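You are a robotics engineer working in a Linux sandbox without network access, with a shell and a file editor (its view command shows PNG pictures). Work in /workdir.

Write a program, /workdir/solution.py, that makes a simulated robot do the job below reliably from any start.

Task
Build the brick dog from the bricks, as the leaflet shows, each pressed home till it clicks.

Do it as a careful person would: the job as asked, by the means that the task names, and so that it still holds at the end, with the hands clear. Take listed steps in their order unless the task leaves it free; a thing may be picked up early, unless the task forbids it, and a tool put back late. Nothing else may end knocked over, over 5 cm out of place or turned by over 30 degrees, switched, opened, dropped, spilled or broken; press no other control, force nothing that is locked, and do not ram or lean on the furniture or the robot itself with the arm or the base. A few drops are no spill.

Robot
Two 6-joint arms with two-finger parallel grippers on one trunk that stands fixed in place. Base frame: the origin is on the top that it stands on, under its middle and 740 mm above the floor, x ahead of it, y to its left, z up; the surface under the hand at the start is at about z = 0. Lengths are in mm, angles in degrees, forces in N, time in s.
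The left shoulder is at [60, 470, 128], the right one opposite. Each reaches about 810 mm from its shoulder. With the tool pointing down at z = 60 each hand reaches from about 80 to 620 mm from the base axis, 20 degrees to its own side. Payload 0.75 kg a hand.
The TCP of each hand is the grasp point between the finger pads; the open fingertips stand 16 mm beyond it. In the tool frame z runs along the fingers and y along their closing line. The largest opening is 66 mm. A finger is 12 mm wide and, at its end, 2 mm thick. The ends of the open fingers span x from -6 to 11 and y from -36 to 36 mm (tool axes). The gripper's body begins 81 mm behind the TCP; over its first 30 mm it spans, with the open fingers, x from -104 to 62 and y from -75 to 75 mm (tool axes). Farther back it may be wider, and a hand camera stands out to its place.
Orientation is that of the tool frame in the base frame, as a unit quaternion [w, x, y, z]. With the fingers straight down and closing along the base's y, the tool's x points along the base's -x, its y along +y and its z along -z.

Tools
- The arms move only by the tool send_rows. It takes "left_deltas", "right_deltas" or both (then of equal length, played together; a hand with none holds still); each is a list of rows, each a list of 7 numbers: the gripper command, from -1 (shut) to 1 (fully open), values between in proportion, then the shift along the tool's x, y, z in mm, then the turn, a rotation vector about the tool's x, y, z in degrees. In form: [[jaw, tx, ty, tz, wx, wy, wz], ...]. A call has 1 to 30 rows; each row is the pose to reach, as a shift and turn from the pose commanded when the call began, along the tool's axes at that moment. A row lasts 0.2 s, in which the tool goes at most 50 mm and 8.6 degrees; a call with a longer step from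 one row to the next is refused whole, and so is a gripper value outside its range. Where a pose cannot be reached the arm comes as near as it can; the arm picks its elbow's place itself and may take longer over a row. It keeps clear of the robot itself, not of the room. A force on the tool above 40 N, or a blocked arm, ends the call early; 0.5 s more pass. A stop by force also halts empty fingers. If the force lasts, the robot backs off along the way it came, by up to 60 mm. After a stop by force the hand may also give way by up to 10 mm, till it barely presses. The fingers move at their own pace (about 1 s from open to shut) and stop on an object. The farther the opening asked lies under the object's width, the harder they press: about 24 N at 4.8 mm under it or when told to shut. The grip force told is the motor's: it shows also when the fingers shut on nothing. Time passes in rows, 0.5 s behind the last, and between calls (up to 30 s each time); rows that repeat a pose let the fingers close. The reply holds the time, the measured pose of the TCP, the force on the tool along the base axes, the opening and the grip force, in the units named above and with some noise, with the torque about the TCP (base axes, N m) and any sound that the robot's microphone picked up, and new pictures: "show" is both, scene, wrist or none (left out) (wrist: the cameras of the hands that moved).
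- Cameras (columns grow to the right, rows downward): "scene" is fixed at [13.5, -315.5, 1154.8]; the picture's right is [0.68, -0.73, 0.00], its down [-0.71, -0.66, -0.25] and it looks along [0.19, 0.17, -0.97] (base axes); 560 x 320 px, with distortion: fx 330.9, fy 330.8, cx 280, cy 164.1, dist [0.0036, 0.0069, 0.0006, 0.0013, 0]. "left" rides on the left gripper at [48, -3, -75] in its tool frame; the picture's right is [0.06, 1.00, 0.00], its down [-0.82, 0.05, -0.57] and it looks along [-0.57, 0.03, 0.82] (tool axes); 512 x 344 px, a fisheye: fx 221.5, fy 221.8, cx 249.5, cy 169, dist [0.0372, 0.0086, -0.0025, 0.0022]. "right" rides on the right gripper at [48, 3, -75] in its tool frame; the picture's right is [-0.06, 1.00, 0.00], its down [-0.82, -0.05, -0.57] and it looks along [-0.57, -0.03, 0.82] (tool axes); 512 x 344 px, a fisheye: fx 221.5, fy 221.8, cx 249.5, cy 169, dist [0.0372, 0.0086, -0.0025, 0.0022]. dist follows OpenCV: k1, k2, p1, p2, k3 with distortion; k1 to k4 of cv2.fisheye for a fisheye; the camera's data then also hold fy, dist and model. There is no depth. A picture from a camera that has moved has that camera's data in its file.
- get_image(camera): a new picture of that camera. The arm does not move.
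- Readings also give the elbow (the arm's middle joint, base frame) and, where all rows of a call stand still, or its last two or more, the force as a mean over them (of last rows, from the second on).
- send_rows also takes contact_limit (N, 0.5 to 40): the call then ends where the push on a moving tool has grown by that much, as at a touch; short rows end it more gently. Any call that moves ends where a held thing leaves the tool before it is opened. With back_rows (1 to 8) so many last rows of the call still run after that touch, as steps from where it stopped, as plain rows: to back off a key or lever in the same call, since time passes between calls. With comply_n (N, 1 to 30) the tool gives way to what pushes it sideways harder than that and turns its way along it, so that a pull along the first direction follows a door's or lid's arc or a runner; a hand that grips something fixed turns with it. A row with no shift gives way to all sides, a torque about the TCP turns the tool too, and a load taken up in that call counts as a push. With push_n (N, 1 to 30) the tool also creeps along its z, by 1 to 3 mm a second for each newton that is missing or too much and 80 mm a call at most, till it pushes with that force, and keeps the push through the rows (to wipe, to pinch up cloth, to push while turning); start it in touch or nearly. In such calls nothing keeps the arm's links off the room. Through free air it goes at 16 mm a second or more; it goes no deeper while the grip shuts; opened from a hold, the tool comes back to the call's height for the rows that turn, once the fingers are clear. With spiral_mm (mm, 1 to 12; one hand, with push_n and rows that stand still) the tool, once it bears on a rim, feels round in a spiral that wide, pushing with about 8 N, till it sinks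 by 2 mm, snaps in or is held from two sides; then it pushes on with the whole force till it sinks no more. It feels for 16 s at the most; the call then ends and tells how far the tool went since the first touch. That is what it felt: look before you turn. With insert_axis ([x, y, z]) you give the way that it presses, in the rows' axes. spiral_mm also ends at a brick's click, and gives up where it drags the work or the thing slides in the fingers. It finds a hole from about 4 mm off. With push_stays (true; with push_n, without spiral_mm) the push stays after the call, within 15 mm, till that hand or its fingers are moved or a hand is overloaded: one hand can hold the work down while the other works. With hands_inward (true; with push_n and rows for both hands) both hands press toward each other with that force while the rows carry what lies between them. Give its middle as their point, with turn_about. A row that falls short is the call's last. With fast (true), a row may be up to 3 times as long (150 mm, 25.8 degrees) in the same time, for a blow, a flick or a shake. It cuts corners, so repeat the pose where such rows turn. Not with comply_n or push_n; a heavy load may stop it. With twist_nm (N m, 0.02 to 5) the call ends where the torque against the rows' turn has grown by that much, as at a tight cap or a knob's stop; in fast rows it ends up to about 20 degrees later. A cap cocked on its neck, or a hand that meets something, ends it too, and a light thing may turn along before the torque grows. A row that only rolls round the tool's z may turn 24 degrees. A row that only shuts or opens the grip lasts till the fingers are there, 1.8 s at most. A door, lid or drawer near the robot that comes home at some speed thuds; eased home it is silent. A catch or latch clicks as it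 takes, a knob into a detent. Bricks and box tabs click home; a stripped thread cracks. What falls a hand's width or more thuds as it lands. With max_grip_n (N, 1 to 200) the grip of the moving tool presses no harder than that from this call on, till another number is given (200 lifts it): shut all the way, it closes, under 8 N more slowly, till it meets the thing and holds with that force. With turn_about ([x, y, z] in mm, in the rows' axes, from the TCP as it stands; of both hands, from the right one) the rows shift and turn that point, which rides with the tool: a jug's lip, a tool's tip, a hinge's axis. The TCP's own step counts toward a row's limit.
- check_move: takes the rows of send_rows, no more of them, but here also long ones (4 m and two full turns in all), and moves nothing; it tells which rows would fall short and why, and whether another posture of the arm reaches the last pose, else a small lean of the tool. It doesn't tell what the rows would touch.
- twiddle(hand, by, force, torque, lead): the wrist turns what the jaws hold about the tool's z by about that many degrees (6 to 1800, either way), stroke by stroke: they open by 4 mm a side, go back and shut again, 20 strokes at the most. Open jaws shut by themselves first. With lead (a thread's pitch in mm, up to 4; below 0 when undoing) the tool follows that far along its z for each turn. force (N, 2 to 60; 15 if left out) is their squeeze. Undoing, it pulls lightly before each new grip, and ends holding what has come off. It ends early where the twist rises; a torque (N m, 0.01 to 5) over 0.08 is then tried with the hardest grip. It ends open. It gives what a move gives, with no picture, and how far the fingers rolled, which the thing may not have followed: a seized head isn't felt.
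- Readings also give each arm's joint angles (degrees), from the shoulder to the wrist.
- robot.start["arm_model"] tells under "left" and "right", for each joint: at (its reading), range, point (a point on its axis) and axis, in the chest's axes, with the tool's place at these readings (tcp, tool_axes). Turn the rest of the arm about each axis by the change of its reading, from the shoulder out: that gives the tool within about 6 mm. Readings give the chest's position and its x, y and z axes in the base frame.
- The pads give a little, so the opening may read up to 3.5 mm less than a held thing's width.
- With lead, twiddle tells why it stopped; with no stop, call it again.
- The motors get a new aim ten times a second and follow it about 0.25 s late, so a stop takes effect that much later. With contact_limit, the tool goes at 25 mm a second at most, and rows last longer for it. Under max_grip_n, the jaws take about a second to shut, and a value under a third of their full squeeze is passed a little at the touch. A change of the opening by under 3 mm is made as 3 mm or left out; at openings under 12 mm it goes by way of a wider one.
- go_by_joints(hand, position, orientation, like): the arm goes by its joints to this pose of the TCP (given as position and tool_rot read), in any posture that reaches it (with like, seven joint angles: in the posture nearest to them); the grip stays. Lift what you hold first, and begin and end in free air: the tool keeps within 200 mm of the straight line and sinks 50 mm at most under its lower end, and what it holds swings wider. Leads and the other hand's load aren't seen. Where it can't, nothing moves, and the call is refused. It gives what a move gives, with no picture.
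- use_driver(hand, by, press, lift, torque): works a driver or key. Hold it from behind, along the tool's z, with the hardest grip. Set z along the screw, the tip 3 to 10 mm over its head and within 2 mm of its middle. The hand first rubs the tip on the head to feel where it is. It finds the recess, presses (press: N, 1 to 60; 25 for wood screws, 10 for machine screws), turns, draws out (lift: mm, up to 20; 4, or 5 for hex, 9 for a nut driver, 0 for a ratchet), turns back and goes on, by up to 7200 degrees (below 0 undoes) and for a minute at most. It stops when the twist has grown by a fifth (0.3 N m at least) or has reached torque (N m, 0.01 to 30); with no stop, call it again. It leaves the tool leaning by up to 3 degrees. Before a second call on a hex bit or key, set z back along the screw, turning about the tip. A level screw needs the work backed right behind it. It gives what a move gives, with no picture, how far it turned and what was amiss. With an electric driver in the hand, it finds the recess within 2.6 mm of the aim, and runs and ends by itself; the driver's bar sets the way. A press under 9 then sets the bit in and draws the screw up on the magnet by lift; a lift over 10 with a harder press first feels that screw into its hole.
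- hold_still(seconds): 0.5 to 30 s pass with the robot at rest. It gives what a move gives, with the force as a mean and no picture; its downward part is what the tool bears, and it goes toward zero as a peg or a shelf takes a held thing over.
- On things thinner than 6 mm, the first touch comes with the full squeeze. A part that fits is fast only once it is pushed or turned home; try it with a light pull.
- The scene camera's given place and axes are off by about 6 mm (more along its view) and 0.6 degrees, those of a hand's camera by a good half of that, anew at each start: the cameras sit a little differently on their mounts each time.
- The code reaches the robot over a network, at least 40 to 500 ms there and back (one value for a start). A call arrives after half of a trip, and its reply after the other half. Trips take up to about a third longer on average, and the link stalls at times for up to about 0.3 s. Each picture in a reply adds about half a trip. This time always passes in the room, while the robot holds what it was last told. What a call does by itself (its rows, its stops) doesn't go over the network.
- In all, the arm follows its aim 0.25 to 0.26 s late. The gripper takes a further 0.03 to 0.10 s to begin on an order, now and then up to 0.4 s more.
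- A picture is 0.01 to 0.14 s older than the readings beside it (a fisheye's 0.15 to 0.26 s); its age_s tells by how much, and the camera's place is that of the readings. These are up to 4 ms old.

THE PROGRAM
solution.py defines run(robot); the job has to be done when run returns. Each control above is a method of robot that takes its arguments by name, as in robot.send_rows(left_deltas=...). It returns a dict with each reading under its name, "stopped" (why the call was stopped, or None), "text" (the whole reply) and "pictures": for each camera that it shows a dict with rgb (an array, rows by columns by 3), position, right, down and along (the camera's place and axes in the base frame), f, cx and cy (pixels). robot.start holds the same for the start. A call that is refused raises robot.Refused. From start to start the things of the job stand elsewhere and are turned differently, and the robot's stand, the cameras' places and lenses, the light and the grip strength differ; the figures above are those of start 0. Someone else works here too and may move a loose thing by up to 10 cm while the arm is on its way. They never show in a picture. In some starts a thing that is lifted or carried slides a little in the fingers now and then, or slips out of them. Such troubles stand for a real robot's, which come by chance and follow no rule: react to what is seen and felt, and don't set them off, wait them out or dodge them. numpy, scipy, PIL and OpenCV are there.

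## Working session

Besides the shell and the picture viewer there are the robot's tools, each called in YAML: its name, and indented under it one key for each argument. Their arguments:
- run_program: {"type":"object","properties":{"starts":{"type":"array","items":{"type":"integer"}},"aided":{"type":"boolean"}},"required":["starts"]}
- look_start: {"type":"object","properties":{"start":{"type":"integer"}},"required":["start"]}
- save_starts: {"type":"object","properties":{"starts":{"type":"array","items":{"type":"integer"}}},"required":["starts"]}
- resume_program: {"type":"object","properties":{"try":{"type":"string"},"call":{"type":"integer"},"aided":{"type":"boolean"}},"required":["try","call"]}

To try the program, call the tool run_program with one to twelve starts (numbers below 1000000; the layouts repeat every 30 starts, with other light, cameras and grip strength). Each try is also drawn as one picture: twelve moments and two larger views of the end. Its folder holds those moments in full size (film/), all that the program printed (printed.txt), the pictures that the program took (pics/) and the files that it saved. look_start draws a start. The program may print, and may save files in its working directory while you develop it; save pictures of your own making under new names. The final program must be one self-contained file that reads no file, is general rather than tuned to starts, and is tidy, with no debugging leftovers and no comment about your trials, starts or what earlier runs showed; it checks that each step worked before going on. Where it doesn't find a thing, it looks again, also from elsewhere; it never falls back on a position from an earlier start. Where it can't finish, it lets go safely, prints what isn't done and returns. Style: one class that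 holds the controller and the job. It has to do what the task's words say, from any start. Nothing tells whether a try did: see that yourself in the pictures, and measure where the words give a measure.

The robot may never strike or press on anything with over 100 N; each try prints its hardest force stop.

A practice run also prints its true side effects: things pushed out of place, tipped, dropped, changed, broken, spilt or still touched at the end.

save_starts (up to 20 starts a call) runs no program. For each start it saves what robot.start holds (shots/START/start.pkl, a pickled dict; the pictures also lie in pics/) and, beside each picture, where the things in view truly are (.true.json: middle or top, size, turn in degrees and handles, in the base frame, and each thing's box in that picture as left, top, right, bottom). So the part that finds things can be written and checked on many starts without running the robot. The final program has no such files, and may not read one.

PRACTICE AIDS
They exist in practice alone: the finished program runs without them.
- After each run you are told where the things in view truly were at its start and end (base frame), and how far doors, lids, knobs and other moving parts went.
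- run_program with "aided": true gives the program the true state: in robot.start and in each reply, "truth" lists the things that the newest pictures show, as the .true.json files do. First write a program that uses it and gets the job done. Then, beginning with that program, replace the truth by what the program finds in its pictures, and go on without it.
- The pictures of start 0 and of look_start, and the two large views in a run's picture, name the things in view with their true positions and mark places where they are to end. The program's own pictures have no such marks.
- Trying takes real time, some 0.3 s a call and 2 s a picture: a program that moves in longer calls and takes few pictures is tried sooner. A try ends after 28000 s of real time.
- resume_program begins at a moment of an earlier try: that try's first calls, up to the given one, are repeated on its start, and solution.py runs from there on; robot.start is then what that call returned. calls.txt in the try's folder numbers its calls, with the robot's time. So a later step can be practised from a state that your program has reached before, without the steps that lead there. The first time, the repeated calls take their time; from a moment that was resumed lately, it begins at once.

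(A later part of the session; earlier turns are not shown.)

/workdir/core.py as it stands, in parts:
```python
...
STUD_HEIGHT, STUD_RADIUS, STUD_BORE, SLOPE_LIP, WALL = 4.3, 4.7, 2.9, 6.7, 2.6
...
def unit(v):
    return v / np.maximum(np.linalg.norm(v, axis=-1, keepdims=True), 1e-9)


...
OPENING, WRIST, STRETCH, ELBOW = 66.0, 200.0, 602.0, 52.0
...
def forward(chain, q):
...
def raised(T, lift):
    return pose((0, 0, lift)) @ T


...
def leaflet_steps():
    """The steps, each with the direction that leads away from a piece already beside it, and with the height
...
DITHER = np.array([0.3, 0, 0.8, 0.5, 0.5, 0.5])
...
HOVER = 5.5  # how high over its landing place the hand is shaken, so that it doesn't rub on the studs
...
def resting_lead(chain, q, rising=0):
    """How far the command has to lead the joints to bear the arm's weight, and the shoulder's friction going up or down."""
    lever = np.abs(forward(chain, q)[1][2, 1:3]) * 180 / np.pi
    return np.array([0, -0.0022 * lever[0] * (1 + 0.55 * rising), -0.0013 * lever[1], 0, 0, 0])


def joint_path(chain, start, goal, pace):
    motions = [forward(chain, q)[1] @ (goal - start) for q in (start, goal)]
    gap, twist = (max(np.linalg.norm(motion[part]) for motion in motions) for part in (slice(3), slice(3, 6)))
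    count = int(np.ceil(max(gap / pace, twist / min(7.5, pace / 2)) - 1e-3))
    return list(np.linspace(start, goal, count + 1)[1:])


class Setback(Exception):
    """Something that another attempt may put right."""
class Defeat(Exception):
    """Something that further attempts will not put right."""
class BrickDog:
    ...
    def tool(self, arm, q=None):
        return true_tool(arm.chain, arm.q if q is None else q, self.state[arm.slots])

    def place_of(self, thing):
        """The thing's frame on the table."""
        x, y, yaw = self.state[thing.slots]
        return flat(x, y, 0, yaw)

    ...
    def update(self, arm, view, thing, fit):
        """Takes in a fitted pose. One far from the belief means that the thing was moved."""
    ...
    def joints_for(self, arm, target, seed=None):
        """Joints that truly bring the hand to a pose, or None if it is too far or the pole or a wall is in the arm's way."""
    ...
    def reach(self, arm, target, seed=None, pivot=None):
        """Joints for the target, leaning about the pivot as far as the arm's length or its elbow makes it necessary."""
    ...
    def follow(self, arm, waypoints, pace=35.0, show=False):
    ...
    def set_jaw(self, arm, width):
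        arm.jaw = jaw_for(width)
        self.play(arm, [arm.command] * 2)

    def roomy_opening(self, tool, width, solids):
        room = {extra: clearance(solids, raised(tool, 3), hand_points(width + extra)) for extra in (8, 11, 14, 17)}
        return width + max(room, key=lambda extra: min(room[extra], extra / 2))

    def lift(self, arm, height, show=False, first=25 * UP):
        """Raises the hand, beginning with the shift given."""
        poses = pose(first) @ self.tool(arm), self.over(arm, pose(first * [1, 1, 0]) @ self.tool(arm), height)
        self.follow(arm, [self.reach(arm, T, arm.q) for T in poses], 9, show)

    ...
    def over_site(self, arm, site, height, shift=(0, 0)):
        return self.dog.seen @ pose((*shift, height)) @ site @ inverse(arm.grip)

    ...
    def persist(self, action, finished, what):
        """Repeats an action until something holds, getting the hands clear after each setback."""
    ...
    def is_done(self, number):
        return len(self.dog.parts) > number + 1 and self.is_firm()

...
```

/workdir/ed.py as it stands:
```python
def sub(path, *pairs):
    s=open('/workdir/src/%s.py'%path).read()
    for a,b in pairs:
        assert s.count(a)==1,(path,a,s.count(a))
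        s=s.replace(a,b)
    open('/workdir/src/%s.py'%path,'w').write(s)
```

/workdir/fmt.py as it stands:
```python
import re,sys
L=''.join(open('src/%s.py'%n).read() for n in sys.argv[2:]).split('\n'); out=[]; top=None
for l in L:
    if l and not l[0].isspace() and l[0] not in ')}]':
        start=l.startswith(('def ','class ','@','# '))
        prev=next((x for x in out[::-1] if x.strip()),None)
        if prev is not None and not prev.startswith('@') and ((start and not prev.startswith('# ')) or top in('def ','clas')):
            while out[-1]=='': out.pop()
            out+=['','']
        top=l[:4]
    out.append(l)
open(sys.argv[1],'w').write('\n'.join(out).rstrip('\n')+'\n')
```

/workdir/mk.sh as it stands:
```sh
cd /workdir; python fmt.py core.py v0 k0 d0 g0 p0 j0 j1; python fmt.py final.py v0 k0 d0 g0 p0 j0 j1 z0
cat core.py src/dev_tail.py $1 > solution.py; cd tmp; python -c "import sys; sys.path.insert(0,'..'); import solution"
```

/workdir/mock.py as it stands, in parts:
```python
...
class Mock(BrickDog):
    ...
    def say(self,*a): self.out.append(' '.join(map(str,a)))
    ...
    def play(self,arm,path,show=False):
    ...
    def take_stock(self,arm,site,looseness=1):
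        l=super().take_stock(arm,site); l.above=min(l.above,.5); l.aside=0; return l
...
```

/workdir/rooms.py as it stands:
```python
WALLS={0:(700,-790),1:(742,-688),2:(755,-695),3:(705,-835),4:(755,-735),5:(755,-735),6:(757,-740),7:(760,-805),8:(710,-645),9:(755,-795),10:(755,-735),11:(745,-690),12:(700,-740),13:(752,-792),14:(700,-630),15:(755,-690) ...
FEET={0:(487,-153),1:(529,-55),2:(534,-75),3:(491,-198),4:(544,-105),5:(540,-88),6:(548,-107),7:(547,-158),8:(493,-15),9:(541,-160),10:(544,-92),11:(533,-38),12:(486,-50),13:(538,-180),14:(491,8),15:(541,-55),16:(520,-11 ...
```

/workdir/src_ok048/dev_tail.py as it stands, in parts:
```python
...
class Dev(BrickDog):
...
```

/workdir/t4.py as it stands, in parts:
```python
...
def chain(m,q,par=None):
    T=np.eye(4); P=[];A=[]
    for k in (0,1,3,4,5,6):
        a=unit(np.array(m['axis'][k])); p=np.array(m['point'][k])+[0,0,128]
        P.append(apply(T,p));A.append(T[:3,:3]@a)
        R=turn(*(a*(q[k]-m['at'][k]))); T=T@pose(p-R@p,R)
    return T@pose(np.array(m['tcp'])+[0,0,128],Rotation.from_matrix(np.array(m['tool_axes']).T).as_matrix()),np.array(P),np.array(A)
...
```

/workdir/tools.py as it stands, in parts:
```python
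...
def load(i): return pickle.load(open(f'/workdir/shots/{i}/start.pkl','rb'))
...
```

```bash
cd /workdir; ls *.py | tr '\n' ' '
```

```text
area.py bench.py core.py cr2.py crops.py dbg.py dd.py dev.py dv.py e.py e1.py e2.py ed.py edge.py explib.py final.py fmt.py fr.py hb.py hm.py hv.py lv.py mc.py mkres.py mock.py pf.py plot.py prof.py rect.py rooms.py snap.py solution.py t.py t1.py t10.py t11.py t12.py t13.py t14.py t15.py t16.py t17.py t18.py t19.py t2.py t20.py t21.py t22.py t23.py t24.py t25.py t26.py t27.py t28.py t29.py t3.py t30.py t31.py t32.py t33.py t34.py t35.py t36.py t37.py t38.py t39.py t4.py t40.py t41.py t42.py t43.py t44.py t45.py t46.py t47.py t48.py t49.py t5.py t50.py t51.py t6.py t7.py t8.py t9.py tools.py tr.py wall.py z1.py z2.py z3.py z4.py z5.py 
```

```bash
cd /workdir
python - <<'E'
from ed import sub
sub('j1',('''        opening, arm.held = self.roomy_opening(self.tool(arm), arm.held.width, solids), None
        self.set_jaw(arm, opening)
        self.lift(arm, 40, first=first)
''','''        """Lets go and lifts the hand. Fingertips that jam against studs as they open are eased, raised and opened again."""
        width, opening, arm.held = arm.held.width, self.roomy_opening(self.tool(arm), arm.held.width, solids), None
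        self.set_jaw(arm, opening)
        for _ in range(3):
            if arm.width < opening - 2:
                self.set_jaw(arm, max(width + 0.5, arm.width - 3.5))
                self.follow(arm, [self.reach(arm, raised(self.tool(arm), 6), arm.q)], 3)
                self.set_jaw(arm, opening)
        self.lift(arm, 40, first=first)
'''))
E
cat > src/x_beside.py <<'E'
import itertools
VARIANTS=dict(A=dict(carry=0,cancel=0,swing=3,nudge=0),B=dict(carry=1,cancel=0,swing=3,nudge=0),C=dict(carry=1,cancel=1,swing=3,nudge=0),
              D=dict(carry=1,cancel=0,swing=7,nudge=0),E=dict(carry=1,cancel=1,swing=0,nudge=4))
TRIMS={}
def land(self,arm,target,away,name):
    V=VARIANTS[name]; goal=self.joints_for(arm,target,arm.q); J=forward(arm.chain,goal)[1]
    rise,swing=np.eye(6)[1]/J[2,1],np.linalg.pinv(J[:2]*[1,0,0,0,1,0],0.1)@away*V['swing']
    along=away@J[:2]; dither=DITHER.copy()
    if V['cancel']:
        dither=min((DITHER*[a,1,1,b,c,1] for a,b,c in product((1,-1),repeat=3)),key=lambda d:abs(along@d))
    off=np.zeros(6)
    if V['nudge']:
        j=max((3,4),key=lambda j:abs(along[j])); off[j]=V['nudge']/along[j]
    trim=TRIMS.setdefault(name,np.zeros(6)) if V['carry'] else np.zeros(6); first=not trim.any(); hs=[]
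    for count in range(8):
        lead=resting_lead(arm.chain,goal,-1)+trim
        path=[goal+off+HOVER*rise+lead+(1-k/10)*((-1)**k*dither+swing) for k in range(11)]
        if not self.play(arm,joint_path(arm.chain,arm.command,path[0],4)[:-1]+path): raise Setback('a move was stopped')
        height=J[2]@(arm.q-goal); miss=arm.q-goal-off-height*rise; hs.append(height)
        good=np.linalg.norm(J[:2]@miss)<0.45+0.04*count
        if V['carry']: trim-=(arm.q-goal-off-4.5*rise)/(count+(1.5 if first else 3))
        elif not good: trim-=miss*[1,0,1,1,1,1]/(count+1.5)
        if good: break
    there=arm.command-off-0.2*np.sign(off)
    landed=there-(height+HOVER)/2*rise+[0,0.25,0,0,0,0]
    self.play(arm,(list(np.linspace(arm.command,there,6)[1:]) if V['nudge'] else [])+list(np.linspace(there,landed,7)[1:]),show=True)
    return dict(n=count+1,hs=hs,amp=abs(along@dither),end=J[:3]@(arm.q-goal),trim=trim.copy())
_attach=Dev.attach
def attach(self,arm,step,site):
    if step.away.any():
        out=[]; cross=np.array([-step.away[1],step.away[0]])
        try:
          for k,name in enumerate('ABCDE'*7):
            side=2.5*(-1)**k; before=self.dog.seen; R=before[:2,:2]
            r=land(self,arm,self.over_site(arm,site,STUD_HEIGHT,side*cross-(1.0 if name=='E' else 0.6)*step.away),R@step.away,name)
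            l=self.take_stock(arm,site); mv=R.T@((self.dog.seen-before)@site[:,3])[:2]
            r.update(name=name,gap=l.shift@step.away,cross=l.shift@cross-side,above=l.above,moved=mv@step.away,slid=mv@cross); out.append(r)
            self.say('EXP',name,'n',r['n'],'gap %.1f cross %.1f above %.1f moved %.1f %.1f amp %.1f'%(r['gap'],r['cross'],l.above,r['moved'],r['slid'],r['amp']),np.round(r['hs'],1),r['trim'])
            self.follow(arm,[self.reach(arm,self.over_site(arm,site,15,3*step.away),arm.q)],5,show=True); self.take_stock(arm,site)
        finally: pickle.dump(out,open('exp.pkl','wb'))
        raise Defeat('test over')
    _attach(self,arm,step,site)
def build(self):
    global LEAFLET
    self.persist(self.find_dog, lambda: self.dog_seen, 'finding the plate')
    P=self.place_of(self.dog); arm=min(self.arms,key=lambda a:np.linalg.norm(P[:3,3]-a.chain.shoulder))
    out=(P[:3,3]-arm.chain.shoulder)[:2]; push=unit(out)*(1 if np.linalg.norm(out)<400 else -1)
    dx,dy=max(((1,0),(-1,0),(0,1),(0,-1)),key=lambda d:push@P[:2,:2]@d); yaw=0 if dx else 90
    LEAFLET=[('white 2x4',0,0,1,yaw),('white 2x4',0,0,4,yaw),('white 2x4',0,0,7,yaw),('orange 2x4',0,0,10,yaw),('orange 2x2',dx,dy,13,0),('orange 2x2',-dx,-dy,13,0)]
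    self.steps=leaflet_steps()
    for s in self.steps: s.overhangs=False
    for number in range(len(self.steps)):
        self.persist(self.advance, lambda: self.is_done(number), 'the ' + self.steps[number].kind)
Dev.build=build; Dev.attach=attach
E
sh mk.sh src/x_beside.py; cat mock.py | head -70
```

```text
"""kinematic mock: planner logic only"""
from dev import *
from core import *
from rooms import *
import sys,traceback
from multiprocessing import Pool
class Refused(Exception): pass
class Mock(BrickDog):
    def __init__(self,i,seed):
        self.out=[]; self.rng=np.random.default_rng(seed*100+i); self.seed=seed; self.calls=0; self.worst=(99,''); self.asks=0; self.puts=0
        super().__init__(Record(start=load(i),Refused=Refused))
        for k,c,y in truth(i):
            if k=='base': self.dog=self.new_thing('base',flat(c[0],c[1],0,y))
            else: self.add(k,flat(c[0],c[1],0,y))
        x,y=FEET[i%30]; self.feet=[(x,y-213,y+213)]; self.walls=wall_solids(*WALLS[i%30])
        for need in [s.kind for s in self.steps]:
            if sum(t.kind==need for t in self.loose)<sum(s.kind==need for s in self.steps):
                t=self.add(need,flat(300,-100,0,0)); self.shove(t,260,18)
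        if seed:
            for t in self.rng.choice(len(self.loose),4): self.shove(self.loose[t],100,5)
            if seed>1: self.shove(self.dog,100,5)
        for a in self.arms: self.state[a.slots]=self.rng.normal(0,ARM_SPREAD*.6); a.exact=True
        self.dog_seen=True
    def add(self,k,P):
        t=self.new_thing(k,P); t.known=True; t.detail=1; self.loose.append(t); return t
    def shove(self,t,r,gap):
        P=self.place_of(t)
        for _ in range(300):
            Q=pose((*self.rng.uniform(-r,r,2)*.75,0))@P@flat(0,0,0,self.rng.uniform(-30,30))
            S=[b for o in self.loose+[self.dog] if o is not t for b in self.solids_of(o)]+self.fixtures()[1:]
            d=min(np.linalg.norm((Q[:3,3]-a.chain.shoulder)[:2]) for a in self.arms)
            if distances(S,apply(Q,brick_points(t.kind))).min()>gap and Q[0,3]>60 and 122<d<(560 if t is self.dog else 620): self.set_place(t,Q); return
    def say(self,*a): self.out.append(' '.join(map(str,a)))
    def report(self,t): self.say('SETBACK',len(self.dog.parts)-1,t)
    def play(self,arm,path,show=False):
        self.calls+=1; who=[f.name for f in traceback.extract_stack()[-4:-1]]
        if 'go' in who:
            S,P=self.obstacles(),self.load_points(arm)
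            c=min(distances(S,apply(self.tool(arm,q-resting_lead(arm.chain,q)),P)).min() for q in path)
            if c<self.worst[0]: self.worst=(round(float(c),1),len(self.dog.parts)-1)
        e=min(self.elbow_room(arm,q) for q in path)
        if e<-8: self.say('ELBOW',who[-2:],round(e))
        m=min(self.spare(arm,q) for q in path)
        if m<-3: self.say('BODY',who[-2:],round(m))
        arm.command=path[-1].copy(); arm.parked=False
        arm.q=arm.command-resting_lead(arm.chain,arm.command,-1)
        arm.reading=forward(arm.chain,arm.q)[0]
        if arm.jaw>-.99: arm.width=(arm.jaw+1)*33
        elif not arm.held: arm.width=self.way.width-1
        return True
    def plan_pick(self,things,step=None):
        p=super().plan_pick(things,step); self.way=p.way; return p
    def spare(self,arm,q):
        T=forward(arm.chain,q)[0]; inward=(arm.chain.shoulder-T[:3,3])*[1,1,0]; r=np.linalg.norm(inward); u=inward/r
        if r>215: return 99
        off=np.degrees(np.arcsin(min(1,abs(T[:3,1]@u)))); pitch=np.degrees(np.arcsin(T[:3,2]@u))
        tab=np.array([[[200,160,120,112,108],[200,160,140,128,124],[205,168,160,148,140],[215,185,175,165,160]],[[170,124,124,124,128],[175,140,136,136,140],[185,156,148,144,144],[200,170,165,160,160]],[[160,120,124,124,120],[165,132,132,132,132],[175,140,140,140,140],[190,160,160,160,160]]],float)
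        from scipy.interpolate import interpn
        return r-interpn(([12,60,95],[0,25,45,90],[-24,0,16,32,48]),tab,np.clip([T[2,3],off,pitch],[12,0,-24],[95,90,48]))[0]
    def allowed(self,arm,T,heights=(0,)):
        inward=(arm.chain.shoulder-T[:3,3])*[1,1,0]
        for h in heights if np.linalg.norm(inward)<215 else ():
            self.asks+=1; q=self.joints_for(arm,pose(3*unit(inward))@self.over(arm,T,h))
            if q is None or self.spare(arm,q)<0: return False
        return True
    def look(self,arm): return None
    def synchronise(self,arm): arm.exact=True
    def scan(self,arm):
        for t in self.loose: t.fresh=True
        self.dog_seen=True
```

```bash
cd /workdir; python - <<'E'
from ed import sub
sub('dev_tail',('''    def inventory(self):''','''    def set_jaw(self,arm,width):
        super().set_jaw(arm,width)
        if width>0 and abs(arm.width-min(width,OPENING))>1: self.say('  JAW',round(width,1),arm.width)
    def inventory(self):'''))
E
sh mk.sh src/x_beside.py
```

```text
(no output)
```

run_program:
  starts: [124,98,114,96,102,118]
  aided: true

```text
start 124: the program ran to its end; ended at 979 s after 548 calls; force stops 0; side effects: none; picture: runs/049_start124/film.png
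truly, at the start (base frame, mm): green base plate middle [186.0, -194.0, 5.0], turned 41.0 degrees; white two-by-four brick middle [441.0, -153.0, 12.0], turned 99.0 degrees; white two-by-four brick middle [356.0, -229.0, 12.0], turned 88.0 degrees; red round brick middle [214.0, -452.0, 12.0], turned 74.0 degrees; orange two-by-two brick middle [116.0, -357.0, 12.0], turned -138.0 degrees; orange two-by-two brick middle [421.0, -227.0, 12.0], turned 16.0 degrees; white two-by-eight brick middle [177.0, 196.0, 12.0], turned -64.0 degrees; orange two-by-two brick middle [217.0, -328.0, 12.0], turned -72.0 degrees; black two-by-three brick middle [372.0, -119.0, 12.0], turned -110.0 degrees; orange two-by-three brick middle [425.0, 113.0, 12.0], turned -48.0 degrees; orange two-by-two sloped brick middle [273.0, 260.0, 12.0], turned 170.0 degrees; blue two-by-three building plate middle [316.0, -375.0, 5.0], turned -116.0 degrees; white one-by-two brick middle [252.0, 61.0, 12.0], turned -158.0 degrees; white two-by-four brick middle [461.0, -404.0, 12.0], turned 157.0 degrees; orange two-by-four brick middle [276.0, 345.0, 12.0], turned -174.0 degrees; black round plate middle [393.0, -511.0, 5.0], turned -130.0 degrees
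truly, at the end (base frame, mm): green base plate middle [219.0, -161.0, 5.0], turned 48.0 degrees; white two-by-four brick middle [219.0, -161.0, 57.0], turned 48.0 degrees; white two-by-four brick middle [219.0, -161.0, 37.0], turned 48.0 degrees; red round brick middle [214.0, -452.0, 12.0], turned 74.0 degrees; orange two-by-two brick middle [116.0, -357.0, 12.0], turned -138.0 degrees; orange two-by-two brick middle [229.0, -149.0, 95.0], turned 48.0 degrees; white two-by-eight brick middle [177.0, 196.0, 12.0], turned -64.0 degrees; orange two-by-two brick middle [309.0, -236.0, 12.0], turned -58.0 degrees; black two-by-three brick middle [372.0, -119.0, 12.0], turned -110.0 degrees; orange two-by-three brick middle [425.0, 113.0, 12.0], turned -48.0 degrees; orange two-by-two sloped brick middle [273.0, 260.0, 12.0], turned 170.0 degrees; blue two-by-three building plate middle [316.0, -375.0, 5.0], turned -116.0 degrees; white one-by-two brick middle [252.0, 61.0, 12.0], turned -158.0 degrees; white two-by-four brick middle [219.0, -161.0, 18.0], turned -132.0 degrees; orange two-by-four brick middle [219.0, -161.0, 76.0], turned 48.0 degrees; black round plate middle [393.0, -511.0, 5.0], turned -130.0 degrees
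Not finished: test over. Not on yet: orange 2x2.
parts 5 joints 5 clicks 5 unheard [] t 979.0 cpu 54

start 98: the program ran to its end; ended at 1113 s after 439 calls; force stops 0; side effects: none; picture: runs/049_start98/film.png
truly, at the start (base frame, mm): green base plate middle [74.0, 140.0, 5.0], turned 165.0 degrees; white two-by-four brick middle [118.0, -81.0, 12.0], turned -65.0 degrees; white two-by-four brick middle [237.0, -351.0, 12.0], turned -21.0 degrees; red round brick middle [397.0, -50.0, 12.0], turned 40.0 degrees; orange two-by-two brick middle [230.0, -263.0, 12.0], turned -28.0 degrees; orange two-by-two brick middle [403.0, -205.0, 12.0], turned -96.0 degrees; white two-by-eight brick middle [415.0, 180.0, 12.0], turned 87.0 degrees; orange two-by-two brick middle [13.0, -146.0, 12.0], turned -134.0 degrees; black two-by-three brick middle [309.0, 432.0, 12.0], turned -16.0 degrees; orange two-by-three brick middle [461.0, 333.0, 12.0], turned -57.0 degrees; orange two-by-two sloped brick middle [337.0, 162.0, 12.0], turned -54.0 degrees; blue two-by-three building plate middle [297.0, -155.0, 5.0], turned -77.0 degrees; white one-by-two brick middle [311.0, 224.0, 12.0], turned -129.0 degrees; white two-by-four brick middle [261.0, 61.0, 12.0], turned -69.0 degrees; orange two-by-four brick middle [234.0, 290.0, 12.0], turned 67.0 degrees; black round plate middle [223.0, -488.0, 5.0], turned 179.0 degrees
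truly, at the end (base frame, mm): green base plate middle [65.0, 72.0, 5.0], turned 152.0 degrees; white two-by-four brick middle [65.0, 72.0, 37.0], turned -118.0 degrees; white two-by-four brick middle [65.0, 72.0, 57.0], turned 62.0 degrees; red round brick middle [397.0, -50.0, 12.0], turned 40.0 degrees; orange two-by-two brick middle [146.0, 168.0, 12.0], turned 30.0 degrees; orange two-by-two brick middle [403.0, -205.0, 12.0], turned -96.0 degrees; white two-by-eight brick middle [415.0, 180.0, 12.0], turned 87.0 degrees; orange two-by-two brick middle [13.0, -146.0, 12.0], turned -134.0 degrees; black two-by-three brick middle [309.0, 432.0, 12.0], turned -16.0 degrees; orange two-by-three brick middle [461.0, 333.0, 12.0], turned -57.0 degrees; orange two-by-two sloped brick middle [337.0, 162.0, 12.0], turned -54.0 degrees; blue two-by-three building plate middle [297.0, -155.0, 5.0], turned -77.0 degrees; white one-by-two brick middle [311.0, 224.0, 12.0], turned -129.0 degrees; white two-by-four brick middle [65.0, 72.0, 18.0], turned -118.0 degrees; orange two-by-four brick middle [65.0, 72.0, 76.0], turned 62.0 degrees; black round plate middle [223.0, -488.0, 5.0], turned 179.0 degrees
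Not finished: test over. Not on yet: orange 2x2.
parts 5 joints 5 clicks 5 unheard [] t 1112.8 cpu 60

start 114: the program ran to its end; ended at 895 s after 371 calls; force stops 0; side effects: none; picture: runs/049_start114/film.png
truly, at the start (base frame, mm): green base plate middle [221.0, -82.0, 5.0], turned -172.0 degrees; white two-by-four brick middle [370.0, 111.0, 12.0], turned -111.0 degrees; white two-by-four brick middle [155.0, -316.0, 12.0], turned 39.0 degrees; red round brick middle [201.0, 30.0, 12.0], turned -88.0 degrees; orange two-by-two brick middle [313.0, -282.0, 12.0], turned -62.0 degrees; orange two-by-two brick middle [339.0, -218.0, 12.0], turned -179.0 degrees; white two-by-eight brick middle [109.0, 78.0, 12.0], turned 106.0 degrees; orange two-by-two brick middle [440.0, -341.0, 12.0], turned -95.0 degrees; black two-by-three brick middle [336.0, 20.0, 12.0], turned -23.0 degrees; orange two-by-three brick middle [415.0, -36.0, 12.0], turned 95.0 degrees; orange two-by-two sloped brick middle [240.0, 243.0, 12.0], turned -59.0 degrees; blue two-by-three building plate middle [142.0, -222.0, 5.0], turned 37.0 degrees; white one-by-two brick middle [405.0, 183.0, 12.0], turned 129.0 degrees; white two-by-four brick middle [398.0, -128.0, 12.0], turned -154.0 degrees; orange two-by-four brick middle [267.0, 36.0, 12.0], turned -77.0 degrees; black round plate middle [388.0, -244.0, 5.0], turned 88.0 degrees
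truly, at the end (base frame, mm): green base plate middle [217.0, -159.0, 5.0], turned 176.0 degrees; white two-by-four brick middle [217.0, -159.0, 57.0], turned -94.0 degrees; white two-by-four brick middle [217.0, -159.0, 18.0], turned 86.0 degrees; red round brick middle [201.0, 30.0, 12.0], turned -88.0 degrees; orange two-by-two brick middle [215.0, -175.0, 95.0], turned -4.0 degrees; orange two-by-two brick middle [339.0, -218.0, 12.0], turned -179.0 degrees; white two-by-eight brick middle [109.0, 78.0, 12.0], turned 106.0 degrees; orange two-by-two brick middle [213.0, -279.0, 12.0], turned 30.0 degrees; black two-by-three brick middle [336.0, 20.0, 12.0], turned -23.0 degrees; orange two-by-three brick middle [415.0, -36.0, 12.0], turned 95.0 degrees; orange two-by-two sloped brick middle [240.0, 243.0, 12.0], turned -59.0 degrees; blue two-by-three building plate middle [140.0, -229.0, 5.0], turned 35.0 degrees; white one-by-two brick middle [405.0, 183.0, 12.0], turned 129.0 degrees; white two-by-four brick middle [217.0, -159.0, 37.0], turned -94.0 degrees; orange two-by-four brick middle [216.0, -159.0, 76.0], turned -94.0 degrees; black round plate middle [388.0, -244.0, 5.0], turned 88.0 degrees
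Not finished: test over. Not on yet: orange 2x2.
parts 5 joints 5 clicks 5 unheard [] t 894.6 cpu 47

start 96: the program ran to its end; ended at 1025 s after 399 calls; force stops 0; side effects: none; picture: runs/049_start96/film.png
truly, at the start (base frame, mm): green base plate middle [311.0, -112.0, 5.0], turned -88.0 degrees; white two-by-four brick middle [472.0, -307.0, 12.0], turned -94.0 degrees; white two-by-four brick middle [508.0, -454.0, 12.0], turned -38.0 degrees; red round brick middle [244.0, -517.0, 12.0], turned 116.0 degrees; orange two-by-two brick middle [352.0, -245.0, 12.0], turned -110.0 degrees; orange two-by-two brick middle [405.0, -503.0, 12.0], turned -49.0 degrees; white two-by-eight brick middle [405.0, 107.0, 12.0], turned -111.0 degrees; orange two-by-two brick middle [463.0, -63.0, 12.0], turned 41.0 degrees; black two-by-three brick middle [178.0, 12.0, 12.0], turned 96.0 degrees; orange two-by-three brick middle [319.0, 42.0, 12.0], turned -109.0 degrees; orange two-by-two sloped brick middle [303.0, 345.0, 12.0], turned -16.0 degrees; blue two-by-three building plate middle [281.0, -265.0, 5.0], turned 120.0 degrees; white one-by-two brick middle [392.0, -30.0, 12.0], turned 56.0 degrees; white two-by-four brick middle [283.0, -366.0, 12.0], turned 112.0 degrees; orange two-by-four brick middle [568.0, 195.0, 12.0], turned 79.0 degrees; black round plate middle [157.0, -190.0, 5.0], turned -128.0 degrees
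truly, at the end (base frame, mm): green base plate middle [296.0, -181.0, 5.0], turned -89.0 degrees; white two-by-four brick middle [296.0, -181.0, 37.0], turned -89.0 degrees; white two-by-four brick middle [296.0, -181.0, 18.0], turned 91.0 degrees; red round brick middle [244.0, -517.0, 12.0], turned 116.0 degrees; orange two-by-two brick middle [296.0, -196.0, 95.0], turned -89.0 degrees; orange two-by-two brick middle [423.0, -180.0, 12.0], turned 30.0 degrees; white two-by-eight brick middle [405.0, 107.0, 12.0], turned -111.0 degrees; orange two-by-two brick middle [463.0, -63.0, 12.0], turned 41.0 degrees; black two-by-three brick middle [178.0, 12.0, 12.0], turned 96.0 degrees; orange two-by-three brick middle [319.0, 42.0, 12.0], turned -109.0 degrees; orange two-by-two sloped brick middle [303.0, 345.0, 12.0], turned -16.0 degrees; blue two-by-three building plate middle [278.0, -305.0, 5.0], turned 129.0 degrees; white one-by-two brick middle [392.0, -30.0, 12.0], turned 56.0 degrees; white two-by-four brick middle [296.0, -181.0, 57.0], turned 91.0 degrees; orange two-by-four brick middle [296.0, -181.0, 76.0], turned -89.0 degrees; black round plate middle [157.0, -190.0, 5.0], turned -128.0 degrees
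Not finished: test over. Not on yet: orange 2x2.
parts 5 joints 5 clicks 5 unheard [] t 1024.7 cpu 44

start 102: the program ran to its end; ended at 1007 s after 388 calls; force stops 0; side effects: none; picture: runs/049_start102/film.png
truly, at the start (base frame, mm): green base plate middle [153.0, -120.0, 5.0], turned -11.0 degrees; white two-by-four brick middle [318.0, -230.0, 12.0], turned -164.0 degrees; white two-by-four brick middle [103.0, -251.0, 12.0], turned -27.0 degrees; red round brick middle [428.0, -66.0, 12.0], turned 143.0 degrees; orange two-by-two brick middle [403.0, -269.0, 12.0], turned -18.0 degrees; orange two-by-two brick middle [222.0, -282.0, 12.0], turned 94.0 degrees; white two-by-eight brick middle [300.0, 214.0, 12.0], turned -102.0 degrees; orange two-by-two brick middle [352.0, -110.0, 12.0], turned -96.0 degrees; black two-by-three brick middle [387.0, 211.0, 12.0], turned 106.0 degrees; orange two-by-three brick middle [466.0, 222.0, 12.0], turned 44.0 degrees; orange two-by-two sloped brick middle [198.0, 0.0, 12.0], turned -116.0 degrees; blue two-by-three building plate middle [332.0, -424.0, 5.0], turned -26.0 degrees; white one-by-two brick middle [279.0, -18.0, 12.0], turned -114.0 degrees; white two-by-four brick middle [411.0, -475.0, 12.0], turned 102.0 degrees; orange two-by-four brick middle [53.0, 170.0, 12.0], turned 14.0 degrees; black round plate middle [116.0, -313.0, 5.0], turned 1.0 degrees
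truly, at the end (base frame, mm): green base plate middle [168.0, -64.0, 5.0], turned -7.0 degrees; white two-by-four brick middle [168.0, -64.0, 18.0], turned -97.0 degrees; white two-by-four brick middle [168.0, -64.0, 37.0], turned -97.0 degrees; red round brick middle [428.0, -66.0, 12.0], turned 143.0 degrees; orange two-by-two brick middle [129.0, -180.0, 12.0], turned -60.0 degrees; orange two-by-two brick middle [222.0, -282.0, 12.0], turned 94.0 degrees; white two-by-eight brick middle [300.0, 214.0, 12.0], turned -102.0 degrees; orange two-by-two brick middle [170.0, -48.0, 95.0], turned -97.0 degrees; black two-by-three brick middle [387.0, 211.0, 12.0], turned 106.0 degrees; orange two-by-three brick middle [466.0, 222.0, 12.0], turned 44.0 degrees; orange two-by-two sloped brick middle [198.0, 1.0, 12.0], turned -115.0 degrees; blue two-by-three building plate middle [332.0, -424.0, 5.0], turned -26.0 degrees; white one-by-two brick middle [280.0, -15.0, 12.0], turned -116.0 degrees; white two-by-four brick middle [168.0, -64.0, 57.0], turned -97.0 degrees; orange two-by-four brick middle [168.0, -64.0, 76.0], turned 83.0 degrees; black round plate middle [116.0, -313.0, 5.0], turned 1.0 degrees
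Not finished: test over. Not on yet: orange 2x2.
parts 5 joints 5 clicks 5 unheard [] t 1007.2 cpu 55

start 118: the program ran to its end; ended at 991 s after 399 calls; force stops 0; side effects: none; picture: runs/049_start118/film.png
truly, at the start (base frame, mm): green base plate middle [334.0, -134.0, 5.0], turned 90.0 degrees; white two-by-four brick middle [82.0, -621.0, 12.0], turned 169.0 degrees; white two-by-four brick middle [408.0, -536.0, 12.0], turned -88.0 degrees; red round brick middle [367.0, -462.0, 12.0], turned -9.0 degrees; orange two-by-two brick middle [451.0, -262.0, 12.0], turned 108.0 degrees; orange two-by-two brick middle [243.0, -460.0, 12.0], turned 103.0 degrees; white two-by-eight brick middle [224.0, -358.0, 12.0], turned 10.0 degrees; orange two-by-two brick middle [483.0, -327.0, 12.0], turned -166.0 degrees; black two-by-three brick middle [528.0, 47.0, 12.0], turned 150.0 degrees; orange two-by-three brick middle [340.0, -280.0, 12.0], turned -150.0 degrees; orange two-by-two sloped brick middle [494.0, 137.0, 12.0], turned 90.0 degrees; blue two-by-three building plate middle [304.0, -559.0, 5.0], turned 147.0 degrees; white one-by-two brick middle [121.0, 57.0, 12.0], turned 123.0 degrees; white two-by-four brick middle [503.0, -518.0, 12.0], turned -84.0 degrees; orange two-by-four brick middle [464.0, -191.0, 12.0], turned 35.0 degrees; black round plate middle [277.0, -672.0, 5.0], turned -27.0 degrees
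truly, at the end (base frame, mm): green base plate middle [315.0, -211.0, 5.0], turned 91.0 degrees; white two-by-four brick middle [315.0, -211.0, 57.0], turned -89.0 degrees; white two-by-four brick middle [315.0, -211.0, 18.0], turned 91.0 degrees; red round brick middle [367.0, -462.0, 12.0], turned -9.0 degrees; orange two-by-two brick middle [316.0, -227.0, 95.0], turned 91.0 degrees; orange two-by-two brick middle [188.0, -202.0, 12.0], turned 150.0 degrees; white two-by-eight brick middle [224.0, -358.0, 12.0], turned 10.0 degrees; orange two-by-two brick middle [483.0, -327.0, 12.0], turned -166.0 degrees; black two-by-three brick middle [528.0, 47.0, 12.0], turned 150.0 degrees; orange two-by-three brick middle [333.0, -323.0, 12.0], turned -179.0 degrees; orange two-by-two sloped brick middle [494.0, 137.0, 12.0], turned 90.0 degrees; blue two-by-three building plate middle [304.0, -559.0, 5.0], turned 147.0 degrees; white one-by-two brick middle [121.0, 57.0, 12.0], turned 123.0 degrees; white two-by-four brick middle [315.0, -211.0, 37.0], turned 91.0 degrees; orange two-by-four brick middle [315.0, -211.0, 76.0], turned 91.0 degrees; black round plate middle [277.0, -672.0, 5.0], turned -27.0 degrees
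Not finished: test over. Not on yet: orange 2x2.
parts 5 joints 5 clicks 5 unheard [] t 990.6 cpu 43
```

```bash
cd /workdir; cat > t52.py <<'E'
import pickle,glob,sys,numpy as np
np.set_printoptions(suppress=True,precision=1,linewidth=200)
ALL={}
for r in sorted(glob.glob('runs/%s_*'%sys.argv[1])):
    E=pickle.load(open(r+'/exp.pkl','rb')); s=r[9:]+' '
    for name in sorted({e['name'] for e in E}):
        e=[x for x in E if x['name']==name]; ALL.setdefault(name,[]).extend(e)
        s+='| %s gap %.1f mv %.1f n %.1f '%(name,np.mean([x['gap'] for x in e]),np.mean([x['moved'] for x in e]),np.mean([x['n'] for x in e]))
    print(s)
for name,e in ALL.items():
    g,c,a,n=(np.array([x[k] for x in e]) for k in('gap','cross','above','n')); d=np.hypot(g,c)
    print(name,len(e),'gap %.2f±%.2f cross %.2f±%.2f above %.1f±%.1f n %.1f  aside med %.2f  <0.8: %.2f  moved %.1f hover %.1f'%(g.mean(),g.std(),c.mean(),c.std(),a.mean(),a.std(),n.mean(),np.median(d),(d<.8).mean(),np.mean([x['moved'] for x in e]),np.mean([x['hs'][-1] for x in e])))
E
python t52.py 049; grep EXP runs/049_start114/dev.txt | cut -c1-190 | head -20; grep -h JAW runs/049*/dev.txt | head
```

```text
start102 | A gap 0.2 mv -1.5 n 4.3 | B gap -0.0 mv -1.5 n 3.1 | C gap 0.3 mv -1.9 n 4.3 | D gap 0.0 mv -2.0 n 5.1 | E gap -0.1 mv -1.8 n 2.6 
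start114 | A gap 0.4 mv -1.8 n 3.4 | B gap 0.7 mv -1.5 n 1.6 | C gap 0.7 mv -1.7 n 3.6 | D gap 0.6 mv -1.7 n 3.9 | E gap 0.5 mv -1.8 n 3.3 
start118 | A gap 0.4 mv -1.6 n 3.9 | B gap 0.4 mv -1.6 n 4.4 | C gap 0.7 mv -1.6 n 4.3 | D gap 0.4 mv -1.9 n 4.3 | E gap 0.2 mv -1.4 n 1.4 
start124 | A gap 0.0 mv -1.6 n 3.6 | B gap 0.1 mv -1.6 n 2.6 | C gap 0.1 mv -1.5 n 3.0 | D gap 0.1 mv -1.7 n 3.1 | E gap 0.1 mv -1.9 n 2.3 
start96 | A gap 0.9 mv -1.6 n 5.6 | B gap 0.2 mv -1.1 n 2.7 | C gap 0.4 mv -1.3 n 3.4 | D gap 0.1 mv -1.6 n 5.1 | E gap 0.2 mv -1.2 n 3.0 
start98 | A gap 0.2 mv -1.7 n 5.1 | B gap 0.3 mv -2.0 n 2.6 | C gap 0.5 mv -2.3 n 2.9 | D gap -0.6 mv -1.9 n 4.1 | E gap 0.2 mv -1.9 n 2.4 
A 42 gap 0.36±0.71 cross -0.28±0.59 above 5.5±0.8 n 4.3  aside med 0.70  <0.8: 0.55  moved -1.6 hover 3.4
B 42 gap 0.27±0.33 cross -0.28±0.43 above 6.4±1.8 n 2.8  aside med 0.48  <0.8: 0.81  moved -1.6 hover 4.1
C 42 gap 0.46±0.57 cross -0.34±0.55 above 6.9±2.1 n 3.6  aside med 0.62  <0.8: 0.69  moved -1.7 hover 4.3
D 42 gap 0.09±0.69 cross -0.28±0.55 above 7.0±2.1 n 4.3  aside med 0.65  <0.8: 0.74  moved -1.8 hover 4.5
E 42 gap 0.20±0.28 cross -0.01±0.37 above 6.7±2.1 n 2.5  aside med 0.39  <0.8: 0.90  moved -1.7 hover 4.2
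[189 413] EXP A n 5 gap 0.5 cross -1.1 above 6.2 moved -1.3 0.9 amp 3.0 [0.6 0.7 1.7 2.1 3.5] [ 0.05  0.   -0.02 -0.06  0.18  0.26]
[194 426] EXP B n 3 gap 1.5 cross -0.3 above 7.2 moved -1.9 0.7 amp 3.0 [2.5 1.2 2.7] [ 0.   -0.4  -0.03 -0.02  0.2   0.24]
[198 436] EXP C n 2 gap 0.3 cross 0.8 above 5.7 moved -1.7 0.0 amp 0.0 [-0.3  1.1] [ 0.01 -0.65  0.06  0.02  0.19  0.15]
[203 449] EXP D n 3 gap 0.7 cross -1.1 above 6.7 moved -2.2 0.7 amp 3.1 [0.2 1.  2.2] [ 0.01 -0.66  0.   -0.06  0.31  0.22]
[209 467] EXP E n 4 gap 0.6 cross -0.1 above 7.4 moved -1.8 0.5 amp 0.1 [0.1 0.6 0.6 2.5] [ 0.08 -0.72 -0.08  0.02 -0.01  0.02]
[213 476] EXP A n 2 gap -0.3 cross -0.4 above 5.9 moved -1.3 -0.1 amp 3.2 [3.7 2.3] [ 0.04  0.    0.13 -0.05 -0.08  0.14]
[216 484] EXP B n 1 gap 0.3 cross 0.4 above 6.6 moved -1.9 -0.1 amp 3.3 [2.2] [-0.   -0.51 -0.01 -0.02  0.19  0.23]
[224 506] EXP C n 6 gap -0.1 cross -0.7 above 9.3 moved -2.0 0.1 amp 0.2 [2.6 2.8 4.  4.1 4.  4.9] [-0.01 -0.76 -0.03  0.    0.23  0.11]
[233 532] EXP D n 7 gap 0.7 cross -0.3 above 10.6 moved -2.6 0.2 amp 3.4 [2.3 3.  2.9 4.7 4.8 4.6 5.1] [ 0.06 -0.83 -0.01 -0.05  0.21  0.16]
[237 543] EXP E n 2 gap -0.0 cross -0.4 above 9.0 moved -2.0 0.5 amp 0.3 [3.3 3.8] [ 0.12 -0.86  0.02 -0.02 -0.06  0.12]
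[240 550] EXP A n 1 gap 0.5 cross -0.1 above 4.3 moved -1.3 0.1 amp 3.5 [-0.3] [0. 0. 0. 0. 0. 0.]
[243 558] EXP B n 1 gap -0.2 cross -0.7 above 7.5 moved -1.0 0.4 amp 3.5 [2.6] [ 0.01 -0.64  0.04 -0.02  0.13  0.17]
[248 571] EXP C n 3 gap 0.5 cross 0.4 above 9.6 moved -1.7 -0.6 amp 0.4 [4.3 4.4 4.6] [ 0.01 -0.8   0.02 -0.02  0.28  0.16]
[257 597] EXP D n 7 gap 0.6 cross -0.2 above 9.4 moved -1.4 -0.2 amp 3.6 [3.8 5.5 5.1 6.1 6.3 5.7 6.3] [ 0.09 -0.7  -0.   -0.05  0.1   0.17]
[262 611] EXP E n 3 gap 1.3 cross 0.0 above 8.9 moved -2.6 0.3 amp 0.5 [5.  5.4 4.1] [ 0.18 -0.8   0.   -0.05 -0.08  0.09]
[270 633] EXP A n 6 gap 1.4 cross -0.2 above 5.9 moved -2.2 0.3 amp 3.7 [1.5 0.3 0.4 1.2 0.7 1.9] [ 0.01  0.    0.08 -0.01 -0.09  0.16]
[274 643] EXP B n 2 gap 0.8 cross -0.3 above 7.7 moved -2.0 -0.1 amp 3.8 [3.6 3.3] [ 0.   -0.75  0.08 -0.04  0.11  0.16]
[282 665] EXP C n 6 gap 1.4 cross -1.1 above 9.8 moved -2.1 0.1 amp 0.6 [4.3 3.9 3.9 5.  6.  6.2] [ 0.03 -0.83  0.09 -0.05  0.02  0.23]
[288 681] EXP D n 4 gap 0.6 cross 0.4 above 8.8 moved -1.7 -0.3 amp 3.9 [3.1 3.7 4.  4.3] [ 0.06 -0.84  0.04 -0.04  0.18  0.13]
[292 691] EXP E n 2 gap 0.3 cross 0.0 above 9.0 moved -1.7 0.4 amp 0.6 [4.4 4.6] [ 0.15 -0.79  0.01 -0.04 -0.06  0.09]
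```

```bash
cd /workdir; python - <<'E'
from ed import sub
sub('x_beside',('''B=dict(carry=1,cancel=0,swing=3,nudge=0),C=dict(carry=1,cancel=1,swing=3,nudge=0),
              D=dict(carry=1,cancel=0,swing=7,nudge=0),E=dict(carry=1,cancel=1,swing=0,nudge=4))''','''B=dict(carry=1,cancel=0,swing=3,nudge=0),F=dict(carry=1,cancel=0,swing=0,nudge=6.5),
              G=dict(carry=1,cancel=1,swing=0,nudge=6.5),E=dict(carry=1,cancel=1,swing=0,nudge=4))'''),
('''list(np.linspace(there,landed,7)[1:]),show=True)
''','''list(np.linspace(there,landed,7)[1:]),show=not V['carry'])
    low=[(round(J[2]@(arm.q-goal),1),arm.push)]
    for _ in range(2*V['carry']):
        height=J[2]@(arm.q-goal)
        if height>1 and arm.push<15:
            self.play(arm,list(np.linspace(arm.command,arm.command-(height+0.5)*rise,5)[1:])); low.append((round(J[2]@(arm.q-goal),1),arm.push))
'''),("trim=trim.copy())","trim=trim.copy(),low=np.array(low).ravel())"),("'ABCDE'*7","'ABEFG'*7"),("(1.0 if name=='E' else 0.6)","(1.0 if name in 'EFG' else 0.6)"),
("np.round(r['hs'],1),r['trim'])","np.round(r['hs'],1),r['low'],r['trim'])"),("(1 if np.linalg.norm(out)<400 else -1)","(-1 if np.linalg.norm(out)<400 else 1)"))
E
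sh mk.sh src/x_beside.py
```

```text
(no output)
```

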